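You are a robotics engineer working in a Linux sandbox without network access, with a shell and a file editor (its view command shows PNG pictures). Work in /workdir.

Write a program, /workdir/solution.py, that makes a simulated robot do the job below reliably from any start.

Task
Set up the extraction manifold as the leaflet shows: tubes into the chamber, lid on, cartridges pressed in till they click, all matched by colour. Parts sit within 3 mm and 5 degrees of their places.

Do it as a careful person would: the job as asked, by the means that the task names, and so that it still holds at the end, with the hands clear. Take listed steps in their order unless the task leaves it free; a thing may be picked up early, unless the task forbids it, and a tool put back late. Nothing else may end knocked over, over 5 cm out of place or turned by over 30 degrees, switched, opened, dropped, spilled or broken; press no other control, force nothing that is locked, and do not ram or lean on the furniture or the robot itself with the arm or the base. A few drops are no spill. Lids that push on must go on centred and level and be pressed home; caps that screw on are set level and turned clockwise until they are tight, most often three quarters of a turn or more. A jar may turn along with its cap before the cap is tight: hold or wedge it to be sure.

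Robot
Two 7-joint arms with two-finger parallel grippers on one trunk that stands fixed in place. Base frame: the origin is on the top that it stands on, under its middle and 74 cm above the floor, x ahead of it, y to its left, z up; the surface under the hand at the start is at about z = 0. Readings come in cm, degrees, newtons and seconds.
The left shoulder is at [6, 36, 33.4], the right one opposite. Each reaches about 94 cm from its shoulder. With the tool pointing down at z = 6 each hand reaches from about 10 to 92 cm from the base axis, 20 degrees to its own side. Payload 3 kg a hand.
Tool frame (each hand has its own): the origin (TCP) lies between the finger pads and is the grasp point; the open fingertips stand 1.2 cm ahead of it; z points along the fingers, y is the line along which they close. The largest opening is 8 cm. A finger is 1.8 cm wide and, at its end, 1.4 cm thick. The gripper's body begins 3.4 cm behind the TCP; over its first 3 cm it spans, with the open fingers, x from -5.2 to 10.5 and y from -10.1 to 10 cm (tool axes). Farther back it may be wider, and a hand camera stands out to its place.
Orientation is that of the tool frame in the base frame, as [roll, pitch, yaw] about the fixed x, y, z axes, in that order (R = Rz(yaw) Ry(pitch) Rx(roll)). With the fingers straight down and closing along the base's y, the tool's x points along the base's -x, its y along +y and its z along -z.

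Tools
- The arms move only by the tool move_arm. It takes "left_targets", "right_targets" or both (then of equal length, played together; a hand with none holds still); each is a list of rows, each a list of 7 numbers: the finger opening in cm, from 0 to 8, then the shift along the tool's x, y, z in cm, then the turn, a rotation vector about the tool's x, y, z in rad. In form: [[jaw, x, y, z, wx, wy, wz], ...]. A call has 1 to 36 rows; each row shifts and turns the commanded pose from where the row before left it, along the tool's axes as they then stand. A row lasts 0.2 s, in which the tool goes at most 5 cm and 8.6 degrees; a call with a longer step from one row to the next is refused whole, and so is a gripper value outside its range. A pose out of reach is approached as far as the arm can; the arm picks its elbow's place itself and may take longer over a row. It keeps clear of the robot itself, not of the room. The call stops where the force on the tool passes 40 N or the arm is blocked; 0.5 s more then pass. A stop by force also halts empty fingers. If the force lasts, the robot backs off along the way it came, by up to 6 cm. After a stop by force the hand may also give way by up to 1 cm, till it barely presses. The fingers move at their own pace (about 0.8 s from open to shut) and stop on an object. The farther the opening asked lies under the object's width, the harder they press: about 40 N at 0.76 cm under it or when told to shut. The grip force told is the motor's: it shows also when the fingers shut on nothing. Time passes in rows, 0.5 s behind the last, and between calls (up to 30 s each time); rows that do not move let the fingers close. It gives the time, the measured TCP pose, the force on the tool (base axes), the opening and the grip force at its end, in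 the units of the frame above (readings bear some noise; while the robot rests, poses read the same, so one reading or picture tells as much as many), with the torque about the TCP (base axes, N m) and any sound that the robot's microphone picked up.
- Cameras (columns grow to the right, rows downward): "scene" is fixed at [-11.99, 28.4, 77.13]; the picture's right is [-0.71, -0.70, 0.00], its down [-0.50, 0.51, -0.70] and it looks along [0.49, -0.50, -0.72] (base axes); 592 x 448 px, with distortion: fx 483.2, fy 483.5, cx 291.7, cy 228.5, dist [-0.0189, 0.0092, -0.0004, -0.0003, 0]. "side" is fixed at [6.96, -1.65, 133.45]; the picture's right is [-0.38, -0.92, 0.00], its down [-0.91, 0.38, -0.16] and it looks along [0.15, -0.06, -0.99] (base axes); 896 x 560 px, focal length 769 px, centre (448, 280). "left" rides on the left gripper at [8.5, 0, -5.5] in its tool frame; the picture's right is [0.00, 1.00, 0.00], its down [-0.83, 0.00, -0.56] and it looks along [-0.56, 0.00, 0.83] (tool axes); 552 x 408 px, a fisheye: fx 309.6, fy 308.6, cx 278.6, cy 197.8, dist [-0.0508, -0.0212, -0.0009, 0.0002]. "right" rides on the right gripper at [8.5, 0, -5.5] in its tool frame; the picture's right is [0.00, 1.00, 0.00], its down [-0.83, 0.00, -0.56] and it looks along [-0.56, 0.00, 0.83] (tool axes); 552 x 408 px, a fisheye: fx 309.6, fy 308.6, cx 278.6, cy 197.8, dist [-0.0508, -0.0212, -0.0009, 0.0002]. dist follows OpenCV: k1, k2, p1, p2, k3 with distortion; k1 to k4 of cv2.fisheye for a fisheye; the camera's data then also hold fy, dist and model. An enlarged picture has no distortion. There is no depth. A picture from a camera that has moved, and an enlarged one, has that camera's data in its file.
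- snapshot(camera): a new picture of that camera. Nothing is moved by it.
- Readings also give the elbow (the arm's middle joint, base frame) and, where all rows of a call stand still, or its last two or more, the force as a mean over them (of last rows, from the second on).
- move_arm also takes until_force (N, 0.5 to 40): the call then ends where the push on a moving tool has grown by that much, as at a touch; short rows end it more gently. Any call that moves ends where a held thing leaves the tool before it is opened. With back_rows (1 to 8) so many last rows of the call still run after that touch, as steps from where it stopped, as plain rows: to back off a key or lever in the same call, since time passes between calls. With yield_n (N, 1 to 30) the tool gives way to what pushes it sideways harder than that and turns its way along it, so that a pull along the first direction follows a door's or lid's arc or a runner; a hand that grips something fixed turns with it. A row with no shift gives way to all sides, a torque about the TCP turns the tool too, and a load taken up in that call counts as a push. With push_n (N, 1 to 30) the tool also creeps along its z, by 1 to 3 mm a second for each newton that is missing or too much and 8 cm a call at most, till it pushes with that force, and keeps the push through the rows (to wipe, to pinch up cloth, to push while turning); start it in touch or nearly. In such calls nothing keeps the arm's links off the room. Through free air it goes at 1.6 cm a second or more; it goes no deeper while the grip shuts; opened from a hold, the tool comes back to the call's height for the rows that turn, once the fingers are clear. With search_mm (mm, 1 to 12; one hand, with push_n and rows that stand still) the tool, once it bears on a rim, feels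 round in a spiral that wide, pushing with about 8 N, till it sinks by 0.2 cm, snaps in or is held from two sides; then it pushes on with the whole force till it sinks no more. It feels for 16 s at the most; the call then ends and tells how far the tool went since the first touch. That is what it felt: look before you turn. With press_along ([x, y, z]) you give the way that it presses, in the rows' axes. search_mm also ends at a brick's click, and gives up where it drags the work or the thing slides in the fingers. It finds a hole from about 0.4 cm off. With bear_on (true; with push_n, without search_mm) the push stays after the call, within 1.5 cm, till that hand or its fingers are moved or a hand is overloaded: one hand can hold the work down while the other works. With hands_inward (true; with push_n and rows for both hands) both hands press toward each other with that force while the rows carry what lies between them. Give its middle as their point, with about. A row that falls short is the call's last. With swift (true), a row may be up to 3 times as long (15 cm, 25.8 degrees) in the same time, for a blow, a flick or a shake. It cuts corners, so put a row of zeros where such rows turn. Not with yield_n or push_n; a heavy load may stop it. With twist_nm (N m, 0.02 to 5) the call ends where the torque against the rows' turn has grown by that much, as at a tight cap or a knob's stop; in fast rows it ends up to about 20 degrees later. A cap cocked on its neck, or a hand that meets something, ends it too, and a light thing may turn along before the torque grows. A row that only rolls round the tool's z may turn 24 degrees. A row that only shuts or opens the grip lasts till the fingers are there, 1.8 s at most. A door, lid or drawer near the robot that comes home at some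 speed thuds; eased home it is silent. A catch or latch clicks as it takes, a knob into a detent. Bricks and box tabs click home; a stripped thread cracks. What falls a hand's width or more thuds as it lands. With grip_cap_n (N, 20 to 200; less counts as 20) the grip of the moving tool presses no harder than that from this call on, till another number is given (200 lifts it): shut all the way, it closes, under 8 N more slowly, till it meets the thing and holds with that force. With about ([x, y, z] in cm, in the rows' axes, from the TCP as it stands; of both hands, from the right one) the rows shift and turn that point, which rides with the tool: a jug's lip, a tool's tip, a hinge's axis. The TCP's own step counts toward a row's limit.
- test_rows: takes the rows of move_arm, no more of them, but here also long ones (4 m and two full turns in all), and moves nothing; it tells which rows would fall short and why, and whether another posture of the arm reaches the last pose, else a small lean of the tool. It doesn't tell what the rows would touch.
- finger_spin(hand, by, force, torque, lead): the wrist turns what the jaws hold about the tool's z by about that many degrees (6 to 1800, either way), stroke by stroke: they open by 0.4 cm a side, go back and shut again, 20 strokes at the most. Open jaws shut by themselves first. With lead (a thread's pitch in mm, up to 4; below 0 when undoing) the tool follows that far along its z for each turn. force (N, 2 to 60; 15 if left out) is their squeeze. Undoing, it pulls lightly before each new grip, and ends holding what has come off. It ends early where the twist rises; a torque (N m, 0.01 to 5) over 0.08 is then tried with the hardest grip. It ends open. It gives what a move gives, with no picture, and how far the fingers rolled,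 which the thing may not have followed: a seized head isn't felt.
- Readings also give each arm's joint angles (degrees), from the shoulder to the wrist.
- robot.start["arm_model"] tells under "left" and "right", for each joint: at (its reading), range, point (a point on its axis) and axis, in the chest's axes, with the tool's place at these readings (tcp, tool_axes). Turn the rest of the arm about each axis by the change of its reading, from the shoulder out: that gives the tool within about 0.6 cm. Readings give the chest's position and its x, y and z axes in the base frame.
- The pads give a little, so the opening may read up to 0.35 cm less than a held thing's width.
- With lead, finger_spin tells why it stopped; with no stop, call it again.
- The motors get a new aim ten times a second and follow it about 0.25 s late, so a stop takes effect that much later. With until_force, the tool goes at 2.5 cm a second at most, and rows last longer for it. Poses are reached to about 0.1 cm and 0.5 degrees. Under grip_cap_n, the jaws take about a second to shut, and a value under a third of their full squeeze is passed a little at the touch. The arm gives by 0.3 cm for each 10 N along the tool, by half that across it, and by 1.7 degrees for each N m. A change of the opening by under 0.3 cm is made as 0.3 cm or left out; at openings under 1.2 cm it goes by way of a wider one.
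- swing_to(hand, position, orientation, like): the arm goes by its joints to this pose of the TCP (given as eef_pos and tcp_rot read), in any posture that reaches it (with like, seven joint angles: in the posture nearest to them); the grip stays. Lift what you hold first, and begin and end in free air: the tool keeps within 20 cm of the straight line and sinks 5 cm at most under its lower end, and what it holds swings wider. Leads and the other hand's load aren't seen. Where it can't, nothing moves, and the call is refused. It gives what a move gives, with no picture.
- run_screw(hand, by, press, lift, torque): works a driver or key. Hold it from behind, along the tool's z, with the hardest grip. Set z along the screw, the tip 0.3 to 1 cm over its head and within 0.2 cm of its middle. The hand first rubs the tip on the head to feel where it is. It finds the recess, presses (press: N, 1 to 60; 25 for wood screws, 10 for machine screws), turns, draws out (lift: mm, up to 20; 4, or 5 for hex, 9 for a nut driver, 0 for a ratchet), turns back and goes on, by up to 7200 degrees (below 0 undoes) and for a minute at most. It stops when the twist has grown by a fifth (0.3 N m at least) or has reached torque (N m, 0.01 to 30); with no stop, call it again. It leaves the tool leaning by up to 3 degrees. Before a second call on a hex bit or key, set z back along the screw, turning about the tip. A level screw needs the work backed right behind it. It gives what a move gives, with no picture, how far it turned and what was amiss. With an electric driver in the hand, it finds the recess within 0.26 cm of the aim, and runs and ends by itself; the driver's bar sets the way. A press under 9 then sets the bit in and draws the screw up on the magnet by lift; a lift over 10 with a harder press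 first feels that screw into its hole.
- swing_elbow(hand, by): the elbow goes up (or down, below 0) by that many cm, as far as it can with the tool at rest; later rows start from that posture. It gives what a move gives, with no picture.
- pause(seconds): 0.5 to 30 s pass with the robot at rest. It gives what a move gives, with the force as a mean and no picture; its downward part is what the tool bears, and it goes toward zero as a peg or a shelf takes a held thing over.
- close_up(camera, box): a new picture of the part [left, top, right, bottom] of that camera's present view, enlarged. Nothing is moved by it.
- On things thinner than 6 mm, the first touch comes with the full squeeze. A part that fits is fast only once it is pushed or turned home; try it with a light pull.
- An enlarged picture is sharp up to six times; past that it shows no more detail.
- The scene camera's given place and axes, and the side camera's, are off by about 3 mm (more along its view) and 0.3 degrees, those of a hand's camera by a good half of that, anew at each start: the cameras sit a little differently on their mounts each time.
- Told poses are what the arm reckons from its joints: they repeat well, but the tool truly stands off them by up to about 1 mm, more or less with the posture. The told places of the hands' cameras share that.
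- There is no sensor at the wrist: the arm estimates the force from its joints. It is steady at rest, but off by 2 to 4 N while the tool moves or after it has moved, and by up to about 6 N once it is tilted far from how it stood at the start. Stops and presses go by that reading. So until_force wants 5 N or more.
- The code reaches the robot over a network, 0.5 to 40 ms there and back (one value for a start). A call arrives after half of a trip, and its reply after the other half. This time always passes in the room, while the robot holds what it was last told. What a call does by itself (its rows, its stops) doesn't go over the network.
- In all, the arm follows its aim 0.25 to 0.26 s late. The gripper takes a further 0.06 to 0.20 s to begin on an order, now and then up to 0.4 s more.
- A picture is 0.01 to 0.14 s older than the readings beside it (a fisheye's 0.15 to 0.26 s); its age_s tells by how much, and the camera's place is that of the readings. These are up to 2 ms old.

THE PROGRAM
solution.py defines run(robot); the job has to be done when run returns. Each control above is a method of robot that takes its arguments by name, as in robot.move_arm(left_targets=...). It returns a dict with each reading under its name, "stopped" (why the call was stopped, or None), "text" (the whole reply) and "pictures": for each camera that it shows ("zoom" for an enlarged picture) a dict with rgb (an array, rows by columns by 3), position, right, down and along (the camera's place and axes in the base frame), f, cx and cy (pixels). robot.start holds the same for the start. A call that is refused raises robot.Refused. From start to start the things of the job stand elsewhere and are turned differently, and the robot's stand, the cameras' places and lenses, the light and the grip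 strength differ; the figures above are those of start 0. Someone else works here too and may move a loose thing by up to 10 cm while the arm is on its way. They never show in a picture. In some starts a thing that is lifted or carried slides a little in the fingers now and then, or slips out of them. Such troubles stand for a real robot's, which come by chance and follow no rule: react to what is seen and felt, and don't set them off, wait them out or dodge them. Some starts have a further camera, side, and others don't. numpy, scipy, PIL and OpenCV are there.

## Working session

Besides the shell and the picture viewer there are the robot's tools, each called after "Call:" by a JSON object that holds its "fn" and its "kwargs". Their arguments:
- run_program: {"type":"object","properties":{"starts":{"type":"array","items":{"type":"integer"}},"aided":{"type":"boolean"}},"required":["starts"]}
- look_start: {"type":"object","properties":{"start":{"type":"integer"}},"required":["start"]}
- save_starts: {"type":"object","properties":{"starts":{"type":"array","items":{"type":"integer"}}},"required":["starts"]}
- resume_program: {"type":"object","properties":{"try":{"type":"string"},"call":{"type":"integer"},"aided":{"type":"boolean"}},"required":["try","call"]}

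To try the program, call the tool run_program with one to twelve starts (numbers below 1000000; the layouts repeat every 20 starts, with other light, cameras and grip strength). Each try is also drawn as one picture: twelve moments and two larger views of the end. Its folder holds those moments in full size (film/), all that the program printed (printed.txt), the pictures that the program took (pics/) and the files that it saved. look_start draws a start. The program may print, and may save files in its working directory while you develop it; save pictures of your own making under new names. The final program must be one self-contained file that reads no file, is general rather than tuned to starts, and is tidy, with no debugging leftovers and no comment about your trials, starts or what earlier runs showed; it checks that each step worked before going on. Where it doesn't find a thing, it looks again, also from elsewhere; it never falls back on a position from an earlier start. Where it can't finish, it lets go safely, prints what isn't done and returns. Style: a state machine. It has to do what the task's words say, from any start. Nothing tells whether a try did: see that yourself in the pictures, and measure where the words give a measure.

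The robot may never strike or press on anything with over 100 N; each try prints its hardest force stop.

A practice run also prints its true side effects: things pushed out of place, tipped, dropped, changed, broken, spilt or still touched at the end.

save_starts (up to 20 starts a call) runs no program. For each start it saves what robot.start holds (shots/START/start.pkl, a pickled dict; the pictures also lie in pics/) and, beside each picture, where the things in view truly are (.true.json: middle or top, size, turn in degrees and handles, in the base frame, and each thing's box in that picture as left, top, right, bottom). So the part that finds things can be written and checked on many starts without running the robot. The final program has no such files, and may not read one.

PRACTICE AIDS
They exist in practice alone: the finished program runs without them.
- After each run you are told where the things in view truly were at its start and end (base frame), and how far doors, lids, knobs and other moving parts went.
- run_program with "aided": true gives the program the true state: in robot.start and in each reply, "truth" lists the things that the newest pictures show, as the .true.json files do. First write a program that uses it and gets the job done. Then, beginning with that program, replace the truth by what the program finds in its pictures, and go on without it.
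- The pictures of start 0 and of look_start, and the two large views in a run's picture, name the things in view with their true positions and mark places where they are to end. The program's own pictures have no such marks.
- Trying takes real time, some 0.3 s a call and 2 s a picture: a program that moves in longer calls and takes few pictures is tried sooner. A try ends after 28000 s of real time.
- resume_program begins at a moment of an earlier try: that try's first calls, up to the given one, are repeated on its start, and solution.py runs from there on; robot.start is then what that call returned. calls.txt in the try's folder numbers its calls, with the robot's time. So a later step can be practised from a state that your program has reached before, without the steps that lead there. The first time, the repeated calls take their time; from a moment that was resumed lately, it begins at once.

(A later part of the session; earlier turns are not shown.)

```bash
cd /workdir && cat src/a_geometry.py src/b_arm.py src/e_things.py
```

```text
"""Sets up the extraction manifold: tubes into the chamber, lid on, cartridges clicked in.

Everything is found with the two hand cameras, by fitting the outlines of the parts to the
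pictures. Lengths are in cm, angles in degrees, poses are 4 x 4 matrices.
"""
import collections
import contextlib
import enum
import functools
import itertools

import cv2
import numpy as np
from scipy.ndimage import gaussian_filter1d
from scipy.spatial.transform import Rotation

# --------------------------------------------------------------------------- geometry

UP = np.array([0.0, 0.0, 1.0])


def turn(axis, angle):
    """Rotation about one axis; an array of angles gives an array of poses."""
    a = np.radians(np.asarray(angle, float))
    i, j, k = {'x': (0, 1, 2), 'y': (1, 2, 0), 'z': (2, 0, 1)}[axis]
    pose = np.zeros(a.shape + (4, 4))
    pose[..., i, i] = pose[..., 3, 3] = 1
    pose[..., j, j] = pose[..., k, k] = np.cos(a)
    pose[..., k, j] = np.sin(a)
    pose[..., j, k] = -np.sin(a)
    return pose


def shift(x, y, z):
    pose = np.eye(4)
    pose[:3, 3] = x, y, z
    return pose


def inv(pose):
    return np.linalg.inv(pose)


def apply(pose, points):
    return np.asarray(points, float) @ pose[:3, :3].T + pose[:3, 3]


def unit(v):
    return v / (np.linalg.norm(v, axis=-1, keepdims=True) + 1e-12)


def twist(step):
    """The pose made of a shift and a rotation vector."""
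    pose = shift(*step[:3])
    pose[:3, :3] = Rotation.from_rotvec(step[3:]).as_matrix()
    return pose


def step_between(a, b):
    """Shift and rotation vector that lead from a to b, in the axes of a."""
    d = inv(a) @ b
    return np.r_[d[:3, 3], Rotation.from_matrix(d[:3, :3]).as_rotvec()]


def gap(a, b):
    """Distance and angle between two poses."""
    step = step_between(a, b)
    return np.linalg.norm(step[:3]), np.degrees(np.linalg.norm(step[3:]))


def blend(a, b, t):
    return a @ twist(step_between(a, b) * t)


def flat(x, y, z, yaw):
    return shift(x, y, z) @ turn('z', yaw)


def yaw_of(pose):
    return np.degrees(np.arctan2(pose[1, 0], pose[0, 0]))


def pointing_down(point, yaw=0.0, lean=0.0):
    """A tool pose; at yaw 0 its camera is toward -x, and a lean lowers the camera's side."""
    return flat(*point, yaw) @ turn('y', 180 - lean)


def raised(pose, height):
    return shift(0, 0, height) @ pose


def drawn_back(pose, distance):
    return pose @ shift(0, 0, -distance)


def tilt_between(a, b):
    """The angle between the z axes of two poses."""
    return np.degrees(np.arccos(np.clip(a[:3, 2] @ b[:3, 2], -1, 1)))


# --------------------------------------------------------------------------- the arms

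UPPER_ARM = np.array([8.25, 0.0, 31.6])
FOREARM = np.array([-8.25, 0.0, 38.4])
WRIST_TO_TOOL = np.array([-8.8, 0.0, 20.7])
RESTING = np.array([-25.0, -30.0, 0.0, 105.0, 0.0, 95.0, 0.0])


class Kinematics:
    """Forward and inverse kinematics of one arm."""

    def __init__(self, start, hand):
        model = start['arm_model'][hand]
        self.side = 1 if hand == 'left' else -1
        self.signs = np.where(np.arange(7) % 2, 1, -self.side)
        self.shoulder = np.add(start['chest position'], model['point'][0])
        self.low, self.high = np.array(model['range']).T

    @staticmethod
    def upper_arm(q):
        return turn('z', q[..., 0]) @ turn('y', q[..., 1]) @ turn('z', q[..., 2])

    def chain(self, joints):
        """The tool's pose, the elbow and the wrist."""
        q = np.asarray(joints) * self.signs
        upper = self.upper_arm(q)
        fore = upper @ turn('y', q[..., 3])
        hand = fore @ turn('z', q[..., 4]) @ turn('y', q[..., 5])
        elbow = self.shoulder + upper[..., :3, :3] @ UPPER_ARM
        wrist = elbow + fore[..., :3, :3] @ FOREARM
        pose = hand @ turn('z', q[..., 6])
        pose[..., :3, 3] = wrist + hand[..., :3, :3] @ WRIST_TO_TOOL
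        return pose, elbow, wrist

    def postures(self, pose):
        """All sets of joint angles for a pose, sampled along the last joint."""
        q7 = np.arange(self.low[6], self.high[6], 1.0) * self.signs[6]
        hand = (pose @ turn('z', -q7))[:, :3, :3]
        reach = pose[:3, 3] - hand @ WRIST_TO_TOOL - self.shoulder
        a, b = np.linalg.norm(UPPER_ARM), np.linalg.norm(FOREARM)
        bend = ((reach ** 2).sum(1) - a * a - b * b) / (2 * a * b)
        straight = np.arctan2(*UPPER_ARM[::2]) - np.arctan2(*FOREARM[::2])
        q4 = np.degrees(straight + np.arccos(np.clip(bend, -1, 1)))
        in_fore = turn('y', -q4)[:, :3, :3] @ UPPER_ARM + FOREARM
        in_hand = np.einsum('nji,nj->ni', hand, reach)
        sine = -in_hand[:, 1] / in_fore[:, 0]
        ok = (np.abs(bend) < 1) & (np.abs(sine) < 1)
        hand, q4, q7, in_fore, in_hand = hand[ok], q4[ok], q7[ok], in_fore[ok], in_hand[ok]
        roll = np.degrees(np.arcsin(sine[ok]))
        found = []
        for q5 in (roll, (360 - roll) % 360 - 180):
            q6 = np.degrees(np.arctan2(in_fore[:, 0] * np.cos(np.radians(q5)), in_fore[:, 2])
                            - np.arctan2(in_hand[:, 0], in_hand[:, 2]))
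            q6 = (q6 + 107) % 360 - 107
            upper = hand @ (turn('y', -q6) @ turn('z', -q5) @ turn('y', -q4))[:, :3, :3]
            for s in (1, -1):
                q1 = np.degrees(np.arctan2(s * upper[:, 1, 2], s * upper[:, 0, 2]))
                q2 = s * np.degrees(np.arccos(np.clip(upper[:, 2, 2], -1, 1)))
                q3 = np.degrees(np.arctan2(s * upper[:, 2, 1], -s * upper[:, 2, 0]))
                found.append(np.stack([q1, q2, q3, q4, q5, q6, q7], 1) * self.signs)
        found = np.vstack(found)
        return found[((found > self.low) & (found < self.high)).all(1)]

    def strain(self, q):
        """How awkward a posture is: twisted, near a joint's end or nearly stretched out."""
        room = np.minimum(q - self.low, self.high - q)
        room[..., 3] = np.minimum(room[..., 3], (q[..., 3] - 30) / 1.5)
        tight = (np.maximum(0, 1 - room / 18) ** 2).sum(-1)
        elbow = self.shoulder + self.upper_arm(q * self.signs)[..., :3, :3] @ UPPER_ARM
        barred = (room.min(-1) < 3) | (np.abs(q[..., 4]) > 110) | (self.side * elbow[..., 1] < 5)
        return (q[..., 2] / 45) ** 2 + (q[..., 4] / 110) ** 2 + 4 * tight + 100 * barred

    def solve(self, pose, near=None):
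        """The easiest posture for a pose and its strain, which grows across the trunk too."""
        q = self.postures(pose)
        strain = self.strain(q) + (max(0.0, -self.side * pose[1, 3] - 8) / 20) ** 2
        q, strain = q[strain < 6], strain[strain < 6]
        if not len(q):
            return None, np.inf
        best = np.argmin(strain if near is None else strain + (((q - near) / 200) ** 2).sum(1))
        return q[best], strain[best]


# --------------------------------------------------------------------------- the things

PLACES = {'red': -6.0, 'yellow': -2.0, 'green': 2.0, 'blue': 6.0}
RESTS, LOOSE = (0.5, 0.5, 0.06, 0.2, 0.2, 5), (0.7, 0.7, 0.7, 12, 12, 5)


class Pads:
    """The open finger pads as their own camera should see them."""

    def __init__(self, mount):
        rows = []
        for side in (1, -1):
            for a, b, outward in (((-0.88, 4.05, -0.52), (-0.88, 4.75, -0.52), (-1, 0, 0)),
                                  ((-0.88, 4.0, -0.48), (-0.88, 4.0, 0.05), (0, -1, 0)),
                                  ((0.88, 4.1, 0.99), (0.88, 4.75, 0.99), (0, 0, 1)),
                                  ((0.88, 4.955, -0.4), (0.88, 4.955, 0.75), (0, 1, 0)),
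                                  ((-0.8, 4.82, -0.52), (0.7, 4.82, -0.52), (0, 1, 0))):
                a, b, outward = np.array([a, b, outward]) * [1, side, 1]
                rows.append(line(apply(inv(mount), a), apply(inv(mount), b),
                                 outward @ mount[:3, :3], 'dark', 12))
        self.rows = np.vstack(rows)

    def outline(self, eye):
        return self.rows


class Thing:
    """Something on the bench: its pose once it is found, its outline and its solids."""
    MIDDLE, SHARE = (0, 0, 0), 0.35
    solids = ()
    opaque = True

    def __init__(self, name, colour=None):
        self.name, self.colour, self.pose = name, colour, None

    def body(self):
        return [] if self.pose is None else placed(self.solids, self.pose)

    def skin(self):
        return np.vstack([solid.skin(0.9) for solid in self.solids])

    def settle(self, pose):
        """A guess of its pose set onto its support, and how far that may be off."""
        return flat(*pose[:2, 3], 0, yaw_of(pose)), RESTS

    def agrees(self, pose, share, hits, pictures):
        """Whether a fit is good enough to be believed."""
        return share > self.SHARE and hits > 25

    def mistakable(self, pose):
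        """Other poses in which it looks much the same."""
        return []


class Board(Thing):
    """A slate-blue plate with something standing on it."""
    TOP, HALF = 0.8, (0, 0)

    def outline(self, eye):
        return frame(*self.HALF, self.TOP - 0.1, 'slate')


class Holder(Board):
    HALF = 9.5, 4
    solids = [box((-9.5, 9.5), (-4, 4), (0, Board.TOP)), box((-8.5, 8.5), (-1.7, 1.7), (0, 3.4))]


class Tray(Board):
    HALF, PEGS = (10, 7.2), [(x, 5.2) for x in (-6.6, -2.2, 2.2, 6.6)]
    solids = ([box((-10, 10), (-7.2, 7.2), (0, Board.TOP))]
              + [cylinder(0.75, 0, 1.9, *peg) for peg in PEGS])

    def outline(self, eye):
        return np.vstack([super().outline(eye)]
                         + [arc((*peg, 1.9), 0.25, 'dark', count=6) for peg in self.PEGS])

    def mistakable(self, pose):
        return [pose @ turn('z', 180)]


class Leaflet(Thing):
    """Its frame is at its lower front edge, with x into the stand."""
    LEAN, WIDTH = 30, 42

    def span(self, low, high):
        """Covers wherever the sheet can reach, given the part of it that was seen."""
        sheet = box((-0.2, 12), (min(low, high - self.WIDTH) - 0.5,
                                 max(high, low + self.WIDTH) + 0.5), (-1, 31))
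        self.solids = [sheet.moved(turn('y', self.LEAN))]


class Chamber(Thing):
    RACK, RIM, SHARE = 4.62, 9.6, 0.3
    GAUGE = box((9, 13), (-2.4, 2.4), (3, 9))
    opaque = False
    solids = [box((-9, 9), (3.5, 4), (0, RIM)), box((-9, 9), (-4, -3.5), (0, RIM)),
              box((8.5, 9), (-4, 4), (0, RIM)), box((-9, -8.5), (-4, 4), (0, RIM)),
              box((-9.4, 9.4), (-4.4, 4.4), (0, 1)), GAUGE]

    def outline(self, eye):
        foot = frame(9.37, 4.37, 0.08, 'dark', count=20)
        rows = [foot[((eye - foot[:, :3]) * unit(foot[:, 6:9])).sum(1) > 1]]
        for colour, x in PLACES.items():
            rows += [arc((x, 0, self.RACK), 1.475, colour),
                     arc((x, 0, self.RACK), 1.0, colour, (-1, 0), count=12)]
        rows = np.vstack(rows)
        return np.vstack([rows[~self.GAUGE.hides(eye, rows[:, :3])],
                          frame(9.02, 4.02, 9.55, 'mint'), frame(8.38, 3.38, 9.55, 'mint', -1)])


class Lid(Thing):
    """Its frame is under its lip. It is taken by its two middle ports."""
    PLATE, BAR, PORT = 1.4, 2.63, 3.57
    SEAT, SHARE = 9.0, 0.5
    WIDTH, OPEN_TO_TAKE, OPEN_TO_LEAVE, SPINS = 5.4, 6.6, 6.4, (0,)
    SNUG, SLID, PIVOTS = (0.06, 0.25, 0.25, 4, 1, 3), (0.1, 0.5, 0.4, 12, 2, 6), (-15, 15)
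    VANTAGE, POISE, FOOT, TOLERANCE, SKEW = 10.5, 1.6, (0, 0, 0), 0.07, 1.2
    ENTERED, SEATED, PUSH = 0.4, 0.22, 22
    solids = ([box((-9, 9), (-4, 4), (0, PLATE)), box((-8, 8), (-1.3, 1.3), (PLATE, BAR))]
              + [cylinder(0.7, 2.6, 3.6, x) for x in PLACES.values()])

    def settle(self, pose):
        for support in (0, Board.TOP, self.SEAT):
            if abs(pose[2, 3] - support) < 0.25 and tilt_between(pose, np.eye(4)) < 2:
                return flat(*pose[:2, 3], support, yaw_of(pose)), RESTS
        return pose, LOOSE

    def top_grips(self, lean):
        tips = 1.2 * np.cos(np.radians(lean)) + 0.9 * abs(np.sin(np.radians(lean)))
        return [pointing_down((0, 0, self.BAR + 0.14 + tips), yaw, lean) for yaw in (90, -90)]

    def centred(self, held):
        """Its pose in the tool's frame once the pads have shut on it."""
        return shift(0, -held[1, 3], 0) @ held

    def outline(self, eye):
        rows = [frame(9.05, 4.01, 1.23, 'any', count=6)]
        for colour, x in PLACES.items():
            port = Barrel(eye, 0.672, x)
            rows += [port.rear(self.PORT, 1, colour), port.front(self.BAR, -1, colour),
                     port.sides(self.BAR, self.PORT, colour, 3)]
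        return np.vstack(rows)


class Rod(Thing):
    """A tube or a cartridge. Its frame is at its mouth, with z out of it."""
    RADIUS, STORED = 0.8, 8.3
    WIDTH, OPEN_TO_TAKE, SPINS = 1.6, 3.2, range(0, 360, 15)
    SNUG, SLID = (0.08, 0.04, 0.25, 0.6, 3, 1), (0.4, 0.04, 0.3, 0.6, 10, 1)
    PIVOTS = -27, -19, -10, 10, 19, 27

    def settle(self, pose):
        return pose, (0.5, 0.5, 0.1, 2, 2, 1) if pose[2, 2] > 0.98 else (*LOOSE[:5], 1)

    def top_grips(self, lean):
        return [pointing_down((0, 0, -self.GRIP), 0, lean)]

    def centred(self, held):
        """Its pose in the tool's frame once the pads have shut on it."""
        x, _, z = held[:3, 2]
        return shift(held[0, 3], 0, held[2, 3]) @ turn('y', np.degrees(np.arctan2(x, z)))

    def mistakable(self, pose):
        middle = shift(*self.MIDDLE)
        return [] if pose[2, 2] > 0.7 else [pose @ middle @ turn('x', 180) @ inv(middle)]

    def agrees(self, pose, share, hits, pictures):
        band = apply(pose, self.MIDDLE)
        return super().agrees(pose, share, hits, pictures) and any(
            (np.linalg.norm(np.cross(band - p.eye, p.rays(p.patches(self.colour))), axis=1) < 1.1).any()
            for p in pictures)


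class Tube(Rod):
    LENGTH, BAND = 7.5, (-2.27, -0.73)
    MIDDLE, SEAT, SHARE = (0, 0, -1.5), 8.55, 0.42
    GRIP, OPEN_TO_LEAVE = 0.4, 2.2
    VANTAGE, POISE, FOOT, TOLERANCE, SKEW = 10.5, 4.6, (0, 0, -LENGTH), 0.12, 2.0
    ENTERED, SEATED, PUSH = 3.2, 0.4, 12
    solids = [cylinder(Rod.RADIUS, -LENGTH, 0)]

    def outline(self, eye):
        band, glass = Barrel(eye, 0.805), Barrel(eye, 0.76)
        low, high = self.BAND
        ball = (0.8 - self.LENGTH) * UP
        view = unit(eye - ball)
        side = unit(np.cross(UP, view))
        angles = np.linspace(-1.2, 1.2, 9)[:, None]
        spokes = np.cos(angles) * np.cross(side, view) + np.sin(angles) * side
        return np.vstack([band.sides(low, high, self.colour, 8),
                          band.front(low, -1, self.colour), band.front(high, 1, self.colour),
                          arc((0, 0, 0), 0.78, 'any', count=16), glass.sides(ball[2], low, 'any'),
                          edges(ball + 0.76 * spokes, np.cross(view, spokes), spokes, 'any')])


class Cartridge(Rod):
    LENGTH, BAND, BODY = 7.3, (-3.4, -1.45), -6.4
    MIDDLE, SEAT, SHARE = (0, 0, -2.4), 10.05, 0.52
    GRIP, OPEN_TO_LEAVE = 1.4, 2.8
    VANTAGE, POISE, FOOT, TOLERANCE, SKEW = 4.0, 1.35, (0, 0, -LENGTH), 0.07, 2.0
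    PUSH = 32
    FLANGE = cylinder(1.05, -0.2, 0)
    solids = [FLANGE, cylinder(Rod.RADIUS, BODY, 0), cylinder(0.2, -LENGTH, BODY)]

    def outline(self, eye):
        band, body, flange, tip = (Barrel(eye, radius) for radius in (0.795, 0.795, 1.053, 0.19))
        low, high = self.BAND
        barrel = np.vstack([band.sides(low, high, self.colour, 8),
                            band.front(low, -1, self.colour), band.front(high, 1, self.colour),
                            body.sides(self.BODY, low, 'any'), body.front(self.BODY, -1, 'any')])
        nose = tip.sides(-self.LENGTH, self.BODY, 'any', 6)
        rows = [barrel[~self.FLANGE.hides(eye, barrel[:, :3], 0.05)],
                nose[~self.solids[1].hides(eye, nose[:, :3], 0.05)], flange.front(-0.05, 1, 'any')]
        if eye[2] > 0.3 * np.hypot(*eye[:2]):
            rows += [arc((0, 0, 0), 0.62, 'dark', count=16), flange.rear(-0.05, 1, 'any')]
        return np.vstack(rows)
```

```bash
cd /workdir && cat dev/hooks.py dev/x_probe.py dev/sum.py dev/ins.py dev/tilts.py dev/ed.py; ls runs | tail -20; cat runs/023_start11/log.txt | tail -80
```

```text
# ---- DEV HOOKS
import pickle, time, os
np.set_printoptions(precision=2, suppress=True, linewidth=200)
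_LOG = open('log.txt', 'w'); _T0 = time.time(); _D = dict(n=0, job=None, truth={}, calls=0)
def _log(*a): print(*a, file=_LOG, flush=True)
def _pp(T): return f"[{T[0,3]:.2f} {T[1,3]:.2f} {T[2,3]:.2f}|z {T[0,2]:.3f} {T[1,2]:.3f} {T[2,2]:.2f}|yaw {yaw_of(T):.1f}]"
_TN = {Tube: ('collection tube', (0, 0, -3.75)), Cartridge: ('extraction cartridge', (0, 0, -3.65)), Lid: ('manifold lid', (0, 0, 1.8)), Chamber: ('manifold chamber', (1.75, 0, 4.8))}
def _truth(thing, pose):
    if type(thing) not in _TN: return ''
    name, m = _TN[type(thing)]; c = apply(pose, m); v = _D['truth'].get(name)
    if not v: return ''
    x = min(v, key=lambda x: np.linalg.norm(c - x['centre']))
    return f"ERR {c - x['centre']} tilt {tilt_between(pose, np.eye(4)):.1f}/{x['tilt']}"
_call = Arm.call
def _hcall(self, control, **k):
    f = getattr(self.robot, control)
    class P:
        Refused = self.robot.Refused
    def g(**k):
        r = f(**k); _D['calls'] += 1
        if control != 'pause':
            rows = k.get(self.hand + '_targets', [])
            _log(f"   #{_D['calls']} t{r['clock']:.0f} {self.hand[0]} {control if control!='move_arm' else ''} n{len(rows)}", {a: b for a, b in k.items() if 'targets' not in a} or '', np.array(r[self.hand + '_eef_pos']), 'F', r[self.hand + '_ft_force'], 'w', r[self.hand + '_grip_width'], 'q' + str([round(v) for v in r[self.hand + '_joint angles']]).replace(' ', '') if len(rows) > 7 and len(k) == 1 or not rows else '', (r['stopped'] or '')[:110], r.get('heard') or '')
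        return r
    robot = self.robot; self.robot = P(); setattr(self.robot, control, g)
    try: return _call(self, control, **k)
    finally: self.robot = robot
Arm.call = _hcall
def _hzoom(self, window):
    if not self.still: self.call('pause', seconds=0.5)
    r = self.robot.close_up(camera=self.hand, box=window); _D['calls'] += 1
    if r.get('truth'):
        _D['truth'] = {}
        for x in r['truth']: _D['truth'].setdefault(x['name'], []).append(x)
    z = dict(r['pictures']['zoom']); z['n'] = _D['calls']; z['truth'] = r.get('truth')
    return z
Arm.zoom = _hzoom
_pinit = Picture.__init__
def _hpinit(self, data, *a, **k):
    _pinit(self, data, *a, **k); self.n = data['n']; self.data = data; self.gains = a[1]
Picture.__init__ = _hpinit
def _save(p):
    if not os.path.exists(f'p{p.n}.pkl'):
        pickle.dump(dict(jpg=cv2.imencode('.jpg', p.data['rgb'], [cv2.IMWRITE_JPEG_QUALITY, 97, cv2.IMWRITE_JPEG_SAMPLING_FACTOR, cv2.IMWRITE_JPEG_SAMPLING_FACTOR_444])[1], data={a: p.data[a] for a in ('f', 'cx', 'cy', 'truth')}, pose=p.pose, gains=p.gains, blockers=[(s.pose, s.half, s.radius) for s in p.blockers]), open(f'p{p.n}.pkl', 'wb'))
_fit = fit; _FITS = []
def fit(thing, guess, pictures, slack, solids=(), reach=0.5):
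    r = _fit(thing, guess, pictures, slack, solids, reach)
    for p in pictures: _save(p)
    if not _D.get('quiet'):
        name = getattr(thing, 'name', 'pads'); d = gap(guess, r[0])
        _log(f"  fit{len(_FITS)} {name} p{[p.n for p in pictures]} share {r[1]:.2f} hits {r[2]:.0f} moved {d[0]:.2f}/{d[1]:.1f}", _pp(r[0]), _truth(thing, r[0]))
        _FITS.append(dict(name=name, guess=guess, pics=[p.n for p in pictures], slack=slack, solids=[(s.pose, s.half, s.radius) for s in solids], reach=reach, result=r, state=_D.get('state'), tool={a.hand: a.pose for a in _D['job'].arms}))
        pickle.dump(_FITS, open('fits.pkl', 'wb'))
    return r
_read = Bench.read
def _hread(self, pictures, *a):
    _D['quiet'] = True; t = time.time(); r = _read(self, pictures, *a); _D['quiet'] = False
    _log(f'  read {[p.n for p in pictures]} {time.time()-t:.0f}s')
    for th in self.things: _log('    ', th.name, None if th.pose is None else _pp(th.pose))
    return r
Bench.read = _hread
def _wrap(name):
    f = getattr(Job, name)
    def g(self):
        _D['job'] = self; _D['state'] = name
        _log(f"== {name.upper()} {getattr(self.part, 'name', '')} #{_D['calls']} real {time.time()-_T0:.0f}")
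        try: r = f(self)
        except Trouble as e: _log('!! TROUBLE', name, e); raise
        except Exception: _log('!! CRASH', name, __import__('traceback').format_exc()); raise
        if r in (State.INSPECT, State.FETCH):
            k = self.pick; m = inv(k.grip)[:3, 2]
            _log(f"  pick {k.part.name} {k.arm.hand} tilt {np.degrees(np.arctan2(-m[0], -m[2])):.0f} depth {-k.grip[2,3]:.1f} open {k.opening} regrip {k.regrip}", _pp(k.part.pose @ k.grip))
        return r
    setattr(Job, name, g)
for _s in list(State)[:-1]: _wrap(_s.name.lower())
_sweep = Pilot.sweep
def _hsweep(self, arm, goal, posture):
    _sweep(self, arm, goal, posture); d = gap(arm.pose, goal)
    if np.abs(arm.joints - posture).max() > 20 or d[0] > 0.4 or d[1] > 3: _log('  POSTURE want', posture.round(), 'got', arm.joints.round(), _pp(goal), f'off {d[0]:.1f}/{d[1]:.0f}')
Pilot.sweep = _hsweep
_height = Job.height
def _hheight(self):
    h = _height(self); _log(f'  height {h:.2f}'); return h
Job.height = _hheight
_refit = Arm.refit
def _hrefit(self, picture):
    _D['quiet'] = True; before = self.held
    try: _refit(self, picture)
    finally: _D['quiet'] = False
    h = self.held; ax = h[:3, 2]; fit(self.part, self.part.pose, [picture], [0.01] * 6, reach=0.1)
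    _log(f"  inhand x {h[0,3]-self.taken[0,3]:+.2f} z {h[2,3]-self.taken[2,3]:+.2f} turned {gap(h, self.taken)[1]:.1f}")
Arm.refit = _hrefit
def _hrehearse(self, *poses):
    r = self.robot.test_rows(**{self.hand + '_targets': self.rows(poses, 3.0)[:36]}); _D['calls'] += 1
    if 'fall short' in r['text']:
        _log('  REHEARSE', r['text'][:400]); raise OutOfReach(self, poses[-1])
Arm.rehearse = _hrehearse

import pickle
def run(robot):
    R = dict(robot.start)
    hand = min(('left', 'right'), key=lambda h: R[h + '_eef_pos'][2])
    def pose():
        p = shift(*R[hand + '_eef_pos']); p[:3, :3] = Rotation.from_euler('xyz', R[hand + '_tcp_rot'], degrees=True).as_matrix(); return p
    def go(goals, pace, **k):
        rows, at = [], pose()
        for g in goals:
            d, a = gap(at, g); n = int(np.ceil(max(d / pace, a / 8, 1)))
            s = [blend(at, g, i / n) for i in range(n + 1)]
            rows += [[0.0, *step_between(a, b).tolist()] for a, b in zip(s, s[1:])]; at = g
        r = robot.move_arm(**{hand + '_targets': rows[:36]}, **k); R.update(r); return r
    p0 = pose(); out = []
    ex = unit(p0[:3, 0] * [1, 1, 0]); ey = np.cross(ex, UP)
    log = open('log.txt', 'w')
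    def truth(tag):
        r = robot.close_up(camera=hand, box=[200, 150, 360, 310])
        t = [(x['name'], x['centre'], x.get('tilt')) for x in r.get('truth', []) if x['name'] in ('manifold lid', 'extraction cartridge') and x['centre'][2] > 9]
        out.append((tag, r['pictures']['zoom'], pose(), r.get('truth')))
        print(tag, t, file=log, flush=True)
    truth('start')
    def probe(x, y, hard):
        g = shift(*(x * ex + y * ey - 0.2 * UP)) @ p0
        up = pose(); up[2, 3] = g[2, 3]
        go([up, g, g], 0.5)
        for f, d in ((6, 0.85), (30, 2.0))[:1 + hard]:
            a = pose()[:3, 3] - p0[:3, 3]
            r = go([raised(pose(), -d)], 0.07, until_force=f)
            b = pose()[:3, 3] - p0[:3, 3]
            print(f"{f} aim {x:+.2f} {y:+.2f} from {a@ex:+.2f} {a@ey:+.2f} to {b@ex:+.2f} {b@ey:+.2f} z {b[2]:+.2f}", bool(r['stopped']), r[hand + '_ft_force'], r.get('heard'), f"t{r['clock']:.0f}", file=log, flush=True)
        return b[2] < -0.63
    for x, y in PROBES:
        hit = probe(x, y, HARD)
        if HARD or hit: truth('')
        if hit: break
    pickle.dump(out, open('out.pkl', 'wb'))
import sys,re,glob
# short digest of a try's log: python3 dev/sum.py 015
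for d in sorted(sum([glob.glob(f'/workdir/runs/{a}*') for a in sys.argv[1:]],[])):
    L=open(d+'/log.txt').read().split('\n'); print('##',d.split('/')[-1]); out=[];low={};st=''
    for i,l in enumerate(L):
        if l.startswith('=='):
            w=l.split(); st=w[1]; last=l
            if st in('INSPECT',): out.append('\n '+''.join(x[0] for x in w[2:-3])+w[-3]+':')
            if st not in('CHOOSE',): out.append({'INSPECT':'i','FETCH':'f','ALIGN':'a','INSERT':'n','CHECK':'c'}.get(st,st))
        elif l.startswith('!!'): out.append(f'\n   L{i+1} '+l+'\n   ')
        elif 'POSTURE' in l and not l.endswith(('0.0/0','0.1/0','0.2/0','0.1/1','0.2/1','0.0/1')): out.append(f'[short L{i+1} {l.split()[-1]}]')
        elif l.startswith('  pick') and st=='INSPECT': w=l.split(); k=w.index('tilt'); out.append(f"({w[k-1][0]} t{w[k+1]} d{w[k+3]} o{w[k+5]}{' R' if w[k+7]=='True' else ''})")
        elif l.startswith('  fit'):
            m=re.match(r'  fit(\d+) (.*?) p\[.*share (\S+) hits (\S+)',l); k=(st[:3],m[2].split()[-1][:4])
            if k not in low or float(m[3])<low[k][0]: low[k]=(float(m[3]),m[4],m[1])
        elif l.startswith('   #'):
            if 'snap' in l: out.append('snap')
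            if 'search_mm' in l: out.append('SEARCH')
            if ' swing_to' in l: out.append('SWING')
            if 'stopped' in l and 'as much as was asked' not in l: out.append(f'[STOP L{i+1}]')
        elif l.startswith('  height') and L[i+1].startswith('   #') and 'n1 ' in L[i+1]: out.append('h'+l.split()[1])
    print(' '.join(out)); print(' low:',' '.join(f'{a}.{b}={v[0]}/{v[1]}@{v[2]}' for (a,b),v in low.items()),'|',last.split('#')[1])
import sys,re,glob
for d in sorted(sum([glob.glob(f'/workdir/runs/{a}*') for a in sys.argv[1:]],[])):
    L=open(d+'/log.txt').read().split('\n');on=False;hand=[];ho=False
    for i,l in enumerate(L):
        if l.startswith('== FETCH'): hand=[];ho=False
        if l.startswith('== HAND_OVER'): ho=True
        if l.startswith('  inhand'): w=l.split(); hand.append(f"{w[2]},{w[4]},{w[6]}")
        if l.startswith('=='):
            if on: print(d[-7:],name,'HO' if ho else '  ',' '.join(out),'|',' '.join(hand[-3:]));hand=[]
            on=l.startswith('== INSERT') and 'cartridge' in l;out=[];name=l.split()[2][:3] if on else ''
        if on and l.startswith('   #') and 'until_force' in l:
            f=re.search(r"until_force': (\d+)",l)[1]
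            if f=='9':continue
            z=float(re.search(r"\} \[([^\]]*)\]",l)[1].split()[2])
            if not out: z0=float(re.search(r"\[([^\]]*)\] F",[x for x in L[:i] if x.startswith('   #')][-1])[1].split()[2])-float([x for x in L[:i] if x.startswith('  height')][-1].split()[1])
            out.append(('' if f=='6' else 'P')+f"{z-z0:.2f}"+('*' if 'snap' in l else ''))
import sys,re,glob
for d in sorted(sum([glob.glob(f'/workdir/runs/{a}*') for a in sys.argv[1:]],[])):
    L=open(d+'/log.txt').read().split('\n');out=[];st='';held=''
    for l in L:
        if l.startswith('=='): st=l.split()[1]
        m=re.match(r'  fit\d+ (\w+) (cartridge|tube) .*tilt (\S+)',l)
        if m and st=='ALIGN': held=m[3]
        if m and st=='CHECK' and m[2]=='cartridge': out.append(f'{m[1][0]}:{held}->{m[3]}')
    print(d[-11:],' '.join(out))
def sub(path, old, new):
    path = '/workdir/' + path
    s = open(path).read()
    assert s.count(old) == 1, (path, old, s.count(old))
    open(path, 'w').write(s.replace(old, new))
def between(path, first, last, new):
    path = '/workdir/' + path
    s = open(path).read()
    i = s.index(first); j = len(s) if last is None else s.index(last, i)
    open(path, 'w').write(s[:i] + new + s[j:])
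019_start8
020_start8
021_start11
021_start18
021_start19
021_start2
021_start3
021_start4
021_start6
021_start7
022_start11
023_start11
024_start1
024_start10
024_start11
024_start12
024_start3
024_start6
024_start8
024_start9
start [('manifold lid', [24.1, -8.2, 10.8], 0), ('extraction cartridge', [18.4, -10.3, 16.7], 1)]
6 aim +0.25 +0.03 from +0.23 +0.04 to +0.24 +0.04 z -0.43 True [1.6, 0.5, -0.5] None t372
30 aim +0.25 +0.03 from +0.24 +0.04 to +0.32 -0.01 z -0.47 True [0.0, 0.8, -0.5] None t377
 [('manifold lid', [24.1, -8.2, 10.8], 0), ('extraction cartridge', [18.5, -10.5, 16.3], 1)]
6 aim +0.15 +0.03 from +0.05 +0.06 to +0.09 +0.02 z -0.75 True [2.4, -0.2, -0.4] None t381
30 aim +0.15 +0.03 from +0.09 +0.02 to +0.18 +0.02 z -1.40 True [3.9, 0.3, -0.4] snap t387
 [('manifold lid', [24.0, -8.2, 10.8], 0), ('extraction cartridge', [18.4, -10.4, 15.4], 2)]
```

```bash
cd /workdir && python3 dev/ins.py 024 021; python3 dev/tilts.py 024; cat runs/022_start11/log.txt; grep -l search_mm runs/*/log.txt | head -20
```

```text
start11 blu    0.83 P-0.11 P-0.18 | -0.00,-0.05,0.2 -0.03,-0.04,0.7 -0.00,-0.05,0.7
start18 yel    0.84 | -0.01,+0.01,1.2 -0.02,+0.02,1.1 -0.00,+0.01,1.3
start18 blu HO 0.51 P-0.07* | +0.01,-0.05,0.4 +0.01,-0.05,0.1 +0.00,-0.05,0.1
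start18 gre HO 0.72 P-0.19* | +0.00,+0.01,0.9 -0.01,+0.03,0.3 +0.00,+0.02,0.2
start18 red HO 0.80 | -0.04,+0.08,0.9 -0.04,+0.08,0.9 -0.04,+0.08,0.9
start19 gre    0.54 P-0.13* | +0.01,-0.00,1.3 +0.01,-0.00,1.1
start19 yel    0.48 P-0.18* | +0.04,+0.00,0.7 +0.02,+0.02,0.6
start19 red HO 0.87 | -0.01,+0.02,0.3 -0.00,+0.02,0.1
start19 blu HO 0.78 | -0.01,+0.06,0.1 +0.01,+0.05,0.2 +0.01,+0.05,0.3
_start2 gre    0.69 P0.03* | -0.08,+0.58,0.7 -0.05,+0.57,1.1 -0.07,+0.59,1.2
_start2 yel    0.47 P-0.09* | +0.01,+0.01,1.0 +0.00,+0.02,1.0
_start2 blu HO 0.53 P-0.16* | -0.00,+0.05,0.3 -0.01,+0.05,0.2 -0.02,+0.05,0.3
_start2 red HO 0.60 P-0.07* | -0.01,+0.01,0.3 -0.01,-0.01,0.3
_start3 gre    0.80 | +0.01,+0.02,1.1 +0.01,+0.03,0.3 +0.01,+0.04,0.3
_start3 yel    0.76 P-0.25* | -0.01,+0.03,1.0 +0.01,+0.02,1.0
_start3 red HO 0.78 | -0.00,+0.01,1.0 -0.01,+0.01,1.2 -0.04,+0.03,0.8
_start3 red    -0.16 P-0.39 P-0.40 | +0.02,-0.19,2.5
_start4 blu    0.77 | -0.02,-0.07,0.9 -0.02,-0.07,0.9
_start4 gre    0.79 | -0.04,+0.01,1.1 -0.04,+0.01,1.0
_start4 yel HO 0.87 P-0.06* | -0.03,+0.04,1.4 -0.02,+0.04,1.9
_start4 red HO 0.62 P-0.02* | -0.05,+0.06,0.5 -0.05,+0.06,1.2 -0.06,+0.06,0.6
_start7 blu    0.59 P-0.02* | -0.02,+0.00,0.2 -0.04,-0.00,0.5
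_start7 gre    0.93 | -0.28,+0.02,0.4 -0.03,-0.05,1.8
_start7 red    0.71 P0.10* | -0.11,+0.02,0.5 -0.09,+0.02,0.8 -0.07,+0.01,0.9
_start7 yel HO 0.59 P-0.10* | -0.01,-0.00,0.2 -0.02,-0.00,0.4 -0.02,+0.00,0.4
_start1 gre    0.62 P-0.10* | -0.03,-0.03,0.4 -0.01,-0.04,0.3
_start1 blu    0.89 P-0.56* | +0.20,-0.15,2.9 -0.02,-0.02,1.6
_start1 yel    0.74 P-0.74* | -0.01,-0.03,0.5 -0.01,-0.03,1.5 -0.01,-0.03,1.3
_start1 red    0.68 P-0.72* | +0.00,+0.01,0.7 -0.01,+0.01,1.1 -0.03,+0.03,1.0
start10 blu    0.90 P-0.01* | -0.03,-0.12,1.0 -0.03,-0.12,1.0
start10 yel    0.83 P-0.07* | -0.05,+0.05,0.8 -0.04,+0.05,1.0 -0.02,+0.04,1.2
start10 red    0.91 P0.87 0.80 P0.73 0.41 P-0.21* | -0.03,-0.10,1.3 -0.03,-0.11,1.4
start10 gre HO 0.60 P-0.28* | +0.00,-0.05,1.2 -0.01,-0.04,1.4
start12 blu    0.67 P-0.02* | -0.05,+0.02,0.1 -0.05,+0.02,0.1
start12 gre    0.59 P-0.10* | -0.01,-0.01,1.1 -0.01,-0.02,1.0 -0.01,-0.02,1.0
start12 yel    0.86 P0.84 0.83 P0.80 0.54 P-0.10* | -0.01,+0.00,0.2 -0.05,+0.04,1.2 -0.05,+0.04,1.2
start12 red HO 0.87 P0.85 0.86 P0.82 0.80 P0.72 0.72 P0.64 -0.21 | -0.03,+0.01,0.7 -0.02,+0.01,0.6 +0.10,-0.08,5.1
start12 red HO 0.81 P-0.20* | +0.10,-0.09,5.2 +0.21,-0.14,4.7
_start3 yel    0.77 P0.49 0.46 P0.40 0.42 P0.39 0.35 | -0.01,+0.02,1.2 -0.02,+0.03,1.2 +0.01,-0.36,3.8
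_start3 yel    0.65 P0.63 0.62 P0.54 0.37 P0.31 | +0.02,-0.36,3.8 +0.10,-0.37,7.2 +0.01,-0.36,3.9
_start3 yel HO 0.85 P0.82 0.48 P-0.20* | -0.03,+0.09,0.3 -0.03,+0.09,0.4
_start3 gre HO 0.87 P0.78 0.81 P0.65 -0.21 | -0.01,+0.01,1.4 -0.02,+0.01,1.3 +0.41,-0.06,15.8
_start3 gre HO 0.85 P0.70 0.79 P0.60 -0.19 | +0.42,-0.06,15.9 +0.38,-0.05,15.6 +0.79,-0.06,30.3
_start3 gre HO 0.83 P0.80 0.81 P0.81 0.77 P-0.08 | +0.80,-0.06,30.3 +0.80,-0.06,30.3 +1.12,-0.07,33.5
_start3 red HO 0.82 P0.41 0.14 | -0.06,+0.06,1.2 -0.03,+0.05,1.3 +0.02,-0.28,5.5
_start3 red HO 1.11 P0.51* | +0.02,-0.29,5.6 -0.12,+0.65,0.6 -0.04,+0.61,1.8
_start3 gre HO 0.83 P0.49 0.46 P0.34 | -0.03,+0.05,1.3 -0.02,+0.05,1.2 +0.30,-0.51,8.6
_start3 gre HO 0.89 P0.82 0.83 P0.69 0.71 P-0.62 | +0.28,-0.50,8.6 +0.29,-0.50,8.2
_start6 blu    0.84 P0.87 0.86 P0.87 0.72 P-0.02* | -0.01,+0.73,1.0 -0.02,+0.73,1.1 -0.02,+0.73,1.1
_start6 gre HO 0.56 P-0.08* | -0.03,-0.01,1.3 -0.01,-0.01,1.3
_start6 red HO 0.82 P0.80 0.81 P0.80 0.60 P-0.10* | -0.03,-0.00,0.1 -0.04,+0.02,1.4 -0.06,+0.03,1.2
_start6 yel HO 0.89 P0.86 0.86 P0.84 0.87 P0.85 0.82 P0.80 0.82 P0.81 0.50 P-0.08* | -0.01,+0.02,1.7 -0.00,+0.01,1.9
_start8 blu    0.58 P-0.30* | -0.02,+0.04,0.3 -0.02,+0.05,0.2
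_start8 gre    0.69 P0.02* | -0.01,+0.71,1.1 -0.00,+0.70,0.9
_start8 yel    0.59 P-0.60* | -0.03,+0.01,1.5 -0.02,+0.00,1.4
_start8 red    0.84 P0.20 | -0.05,+0.01,1.1 -0.06,+0.01,1.0 -0.14,-0.59,3.2
_start8 red    0.78 P-0.15* | -0.13,-0.60,3.4 -0.14,-0.59,3.3 -0.13,-0.59,3.3
_start9 blu    0.79 P0.71 0.50 P-0.11* | -0.03,+0.00,1.6 -0.03,+0.00,1.5
_start9 yel    0.57 P-0.08* | +0.00,-0.02,0.8 -0.03,+0.00,1.2 -0.03,+0.00,1.2
_start9 red    0.59 P-0.07* | -0.04,-0.01,1.2 -0.04,-0.00,0.9
_start9 gre HO 0.50 P-0.11* | -0.01,+0.04,1.3 -0.00,+0.03,1.2 -0.01,+0.04,1.3
/024_start1 g:0.4/1->0.7/0 b:1.5/3->0.6/0 y:0.2/1->0.4/0 r:0.4/1->0.5/0
024_start10 b:0.1/2->0.4/0 y:0.2/1->3.2/3 r:0.3/1->1.7/2 g:0.4/1->0.6/0
024_start11 
024_start12 b:0.1/1->2.0/2 g:0.0/1->0.7/1 y:0.1/2->0.3/0 r:0.3/1->1.0/1
/024_start3 y:0.2/2->1.1/0 r:1.3/1->0.8/1 r:1.3/1->0.9/1 r:1.3/1->1.2/1
/024_start6 b:0.4/1->4.8/5 g:0.1/1->1.4/1 r:0.8/2->1.0/2 y:0.3/1->3.9/4
/024_start8 b:0.2/0->0.7/1 g:0.2/1->1.0/1 y:0.3/2->2.5/3 r:0.4/1->4.0/4
/024_start9 b:0.6/1->3.6/4 y:0.3/1->2.0/3 r:0.2/1->0.4/1 g:0.2/1->0.6/1
start [('manifold lid', [24.1, -8.2, 10.8], 0), ('extraction cartridge', [18.4, -10.3, 16.7], 1), ('extraction cartridge', [32.0, -36.8, 4.7], 0), ('extraction cartridge', [31.3, -41.1, 4.7], 0), ('extraction cartridge', [30.6, -45.5, 4.7], 0)]
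aim -0.21 +0.21 from -0.24 +0.13 to -0.24 +0.27 z -0.48 True [1.7, 0.5, -0.2] [-0.07, -0.07, 0.1] None t372
aim -0.21 +0.14 from -0.27 +0.09 to -0.19 +0.06 z -0.77 True [2.2, 0.7, -0.5] [-0.04, 0.09, -0.03] None t377
aim -0.21 +0.07 from -0.23 +0.15 to -0.20 +0.15 z -0.23 True [1.6, 0.3, -0.5] [-0.22, 0.1, -0.05] None t379
aim -0.21 +0.00 from -0.17 +0.03 to -0.27 -0.06 z -0.75 True [1.1, 0.8, 0.6] [-0.18, -0.03, 0.11] None t383
aim -0.21 -0.07 from -0.16 -0.03 to -0.24 -0.01 z -0.75 True [0.6, 0.0, -0.4] [-0.06, -0.1, 0.22] None t388
aim -0.21 -0.14 from -0.24 -0.18 to -0.19 -0.10 z -0.72 True [1.1, 0.4, 0.0] [-0.17, 0.18, 0.09] None t392
aim -0.21 -0.21 from -0.24 -0.23 to -0.20 -0.18 z -0.73 True [-0.1, -0.4, -0.6] [-0.13, 0.25, 0.18] None t396
row0 [('manifold lid', [24.2, -8.2, 10.8], 0), ('extraction cartridge', [18.5, -10.1, 16.0], 2), ('extraction cartridge', [32.0, -36.8, 4.7], 0), ('extraction cartridge', [31.3, -41.1, 4.7], 0), ('extraction cartridge', [30.6, -45.5, 4.7], 0)]
aim -0.14 -0.21 from -0.20 -0.22 to -0.16 -0.18 z -0.74 True [-1.9, -0.3, 0.4] [-0.15, 0.44, 0.08] None t400
aim -0.14 -0.14 from -0.17 -0.24 to -0.10 -0.12 z -0.74 True [0.3, 0.5, -0.5] [-0.21, 0.12, 0.02] None t404
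aim -0.14 -0.07 from -0.14 -0.17 to -0.14 -0.05 z -0.72 False [1.9, 0.6, 1.5] [-0.03, 0.07, 0.03] None t408
aim -0.14 +0.00 from -0.13 -0.03 to -0.13 -0.06 z -0.45 True [0.7, 3.0, -1.3] [-0.32, -0.12, -0.12] None t411
aim -0.14 +0.07 from -0.13 +0.14 to -0.12 +0.15 z -0.19 True [1.7, 0.3, -1.0] [-0.14, 0.08, -0.08] None t414
aim -0.14 +0.14 from -0.11 +0.15 to -0.12 +0.13 z -0.19 True [1.4, 0.4, -0.9] [-0.18, 0.18, 0.02] None t417
aim -0.14 +0.21 from -0.24 +0.21 to -0.17 +0.25 z -0.21 True [2.0, -0.6, -0.9] [0.0, 0.16, 0.07] None t420
row1 [('manifold lid', [23.8, -8.3, 11.1], 2), ('extraction cartridge', [18.1, -10.2, 16.5], 2), ('extraction cartridge', [32.0, -36.8, 4.7], 0), ('extraction cartridge', [31.3, -41.1, 4.7], 0), ('extraction cartridge', [30.6, -45.5, 4.7], 0)]
aim -0.07 +0.21 from -0.08 +0.16 to -0.08 +0.16 z -0.22 True [0.9, 0.3, -1.3] [-0.07, 0.13, 0.0] None t422
aim -0.07 +0.14 from -0.10 +0.19 to -0.07 +0.21 z -0.23 True [2.0, 0.4, -1.7] [0.01, 0.16, -0.05] None t424
aim -0.07 +0.07 from -0.06 +0.02 to -0.07 -0.01 z -0.75 True [1.7, 0.9, 0.6] [-0.19, 0.13, 0.07] None t428
aim -0.07 +0.00 from -0.06 +0.04 to -0.03 +0.05 z -0.22 True [1.7, 0.4, -1.8] [-0.19, 0.04, -0.09] None t431
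aim -0.07 -0.07 from -0.16 -0.09 to -0.05 -0.10 z -0.72 False [-0.4, 3.0, 1.8] [0.19, 0.18, 0.31] None t435
aim -0.07 -0.14 from -0.03 -0.09 to -0.06 -0.15 z -0.72 True [1.0, 0.5, 0.5] [-0.09, 0.14, 0.02] None t439
aim -0.07 -0.21 from -0.04 -0.21 to -0.08 -0.16 z -0.70 True [-0.3, 1.2, -0.5] [-0.19, 0.23, 0.19] None t443
row2 [('manifold lid', [24.2, -8.2, 10.8], 0), ('extraction cartridge', [18.5, -10.2, 16.0], 2), ('extraction cartridge', [32.0, -36.8, 4.7], 0), ('extraction cartridge', [31.3, -41.1, 4.7], 0), ('extraction cartridge', [30.6, -45.5, 4.7], 0)]
aim +0.00 -0.21 from -0.01 -0.24 to -0.01 -0.15 z -0.72 True [-1.7, 2.0, 0.4] [0.17, 0.3, 0.03] None t447
aim +0.00 -0.14 from +0.05 -0.24 to -0.09 -0.19 z -0.71 True [1.0, 0.0, -0.2] [-0.02, 0.01, 0.04] None t451
aim +0.00 -0.07 from +0.08 -0.10 to -0.03 -0.11 z -0.72 False [1.0, 2.8, 4.5] [0.01, -0.06, 0.01] None t455
aim +0.00 +0.00 from -0.02 -0.05 to +0.00 -0.04 z -0.44 True [2.0, 0.8, -1.0] [-0.09, 0.14, -0.1] None t458
aim +0.00 +0.07 from +0.01 +0.10 to +0.05 +0.13 z -0.17 True [2.2, 1.1, -0.7] [-0.1, -0.12, -0.05] None t461
aim +0.00 +0.14 from -0.03 +0.20 to -0.02 +0.21 z -0.22 True [2.2, 1.2, -0.4] [-0.11, 0.23, -0.03] None t464
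aim +0.00 +0.21 from -0.03 +0.20 to -0.00 +0.21 z -0.22 True [1.7, 0.1, 0.6] [0.01, 0.14, 0.01] None t466
row3 [('manifold lid', [23.8, -8.3, 11.1], 2), ('extraction cartridge', [18.2, -10.3, 16.5], 1), ('extraction cartridge', [32.0, -36.8, 4.7], 0), ('extraction cartridge', [31.3, -41.1, 4.7], 0), ('extraction cartridge', [30.6, -45.5, 4.7], 0)]
aim +0.07 +0.21 from +0.05 +0.12 to +0.07 +0.14 z -0.21 True [1.9, 1.1, 0.1] [-0.27, 0.23, -0.27] None t469
aim +0.07 +0.14 from +0.05 +0.15 to +0.07 +0.14 z -0.22 True [2.0, -0.2, -1.4] [0.02, -0.2, 0.08] None t472
aim +0.07 +0.07 from +0.06 +0.14 to +0.06 +0.13 z -0.21 True [1.2, 0.8, -1.7] [-0.05, -0.2, 0.0] None t475
aim +0.07 +0.00 from +0.08 +0.01 to +0.00 -0.01 z -0.73 True [1.7, 1.2, -1.1] [-0.15, 0.09, 0.1] None t479
aim +0.07 -0.07 from +0.11 -0.03 to +0.07 -0.08 z -0.74 True [1.8, 1.5, -0.1] [-0.35, -0.03, 0.22] None t483
aim +0.07 -0.14 from +0.11 -0.11 to +0.01 -0.12 z -0.72 True [0.8, -0.2, -0.8] [-0.06, 0.0, 0.06] None t488
aim +0.07 -0.21 from +0.10 -0.21 to +0.10 -0.18 z -0.62 True [-0.7, 1.5, -0.9] [-0.09, 0.1, -0.03] None t491
row4 [('manifold lid', [24.2, -8.3, 10.9], 1), ('extraction cartridge', [18.6, -10.3, 16.1], 1), ('extraction cartridge', [32.0, -36.8, 4.7], 0), ('extraction cartridge', [31.3, -41.1, 4.7], 0), ('extraction cartridge', [30.6, -45.5, 4.7], 0)]
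aim +0.14 -0.21 from +0.18 -0.17 to +0.09 -0.18 z -0.71 True [1.0, 0.3, -0.3] [-0.02, 0.16, 0.28] None t495
aim +0.14 -0.14 from +0.12 -0.23 to +0.06 -0.15 z -0.69 True [0.6, 1.2, -0.6] [-0.01, 0.01, 0.01] None t499
aim +0.14 -0.07 from +0.21 -0.13 to +0.08 -0.05 z -0.69 True [1.0, 1.9, 0.3] [-0.14, 0.24, 0.27] None t503
aim +0.14 +0.00 from +0.17 -0.00 to +0.11 -0.01 z -0.70 True [1.0, 1.9, -0.1] [-0.13, 0.12, 0.02] None t507
aim +0.14 +0.07 from +0.19 +0.03 to +0.11 -0.01 z -0.70 True [1.5, 1.9, -0.9] [-0.01, -0.04, 0.05] None t511
aim +0.14 +0.14 from +0.17 +0.25 to +0.16 +0.25 z -0.21 True [1.4, 0.3, -1.7] [-0.07, 0.02, -0.06] None t514
aim +0.14 +0.21 from +0.13 +0.17 to +0.16 +0.18 z -0.19 True [0.6, 1.1, -0.8] [-0.26, -0.14, 0.01] None t517
row5 [('manifold lid', [23.9, -8.3, 11.1], 2), ('extraction cartridge', [18.3, -10.4, 16.5], 1), ('extraction cartridge', [32.0, -36.8, 4.7], 0), ('extraction cartridge', [31.3, -41.1, 4.7], 0), ('extraction cartridge', [30.6, -45.5, 4.7], 0)]
aim +0.21 +0.21 from +0.17 +0.25 to +0.17 +0.26 z -0.23 True [1.4, 2.6, -1.8] [-0.38, 0.01, -0.13] None t520
aim +0.21 +0.14 from +0.22 +0.11 to +0.24 +0.13 z -0.22 True [0.6, 2.2, -0.9] [-0.36, 0.05, -0.14] None t522
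aim +0.21 +0.07 from +0.22 -0.02 to +0.20 -0.00 z -0.34 True [1.4, 3.0, -1.0] [-0.18, 0.02, 0.07] None t525
aim +0.21 +0.00 from +0.21 +0.01 to +0.17 -0.02 z -0.42 True [2.6, 0.5, -1.0] [-0.2, 0.09, 0.08] None t528
aim +0.21 -0.07 from +0.30 +0.03 to +0.22 +0.04 z -0.21 True [1.3, 1.9, -0.5] [-0.08, 0.12, -0.18] None t531
aim +0.21 -0.14 from +0.22 -0.12 to +0.17 -0.18 z -0.71 True [-1.0, 3.0, -0.2] [-0.02, 0.19, 0.04] None t534
aim +0.21 -0.21 from +0.28 -0.18 to +0.17 -0.13 z -0.71 True [-0.4, 2.2, 0.5] [0.03, 0.17, 0.17] None t538
row6 [('manifold lid', [24.2, -8.3, 10.8], 0), ('extraction cartridge', [18.6, -10.3, 16.0], 0), ('extraction cartridge', [32.0, -36.8, 4.7], 0), ('extraction cartridge', [31.3, -41.1, 4.7], 0), ('extraction cartridge', [30.6, -45.5, 4.7], 0)]
end [('manifold lid', [24.1, -8.3, 11.2], 2), ('extraction cartridge', [18.5, -10.3, 16.6], 1), ('extraction cartridge', [32.0, -36.8, 4.7], 0), ('extraction cartridge', [31.3, -41.1, 4.7], 0), ('extraction cartridge', [30.6, -45.5, 4.7], 0)]
runs/015_start1/log.txt
runs/019_start0/log.txt
runs/019_start5/log.txt
runs/019_start8/log.txt
runs/021_start11/log.txt
runs/021_start18/log.txt
runs/021_start19/log.txt
runs/021_start3/log.txt
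runs/021_start4/log.txt
runs/021_start7/log.txt
```

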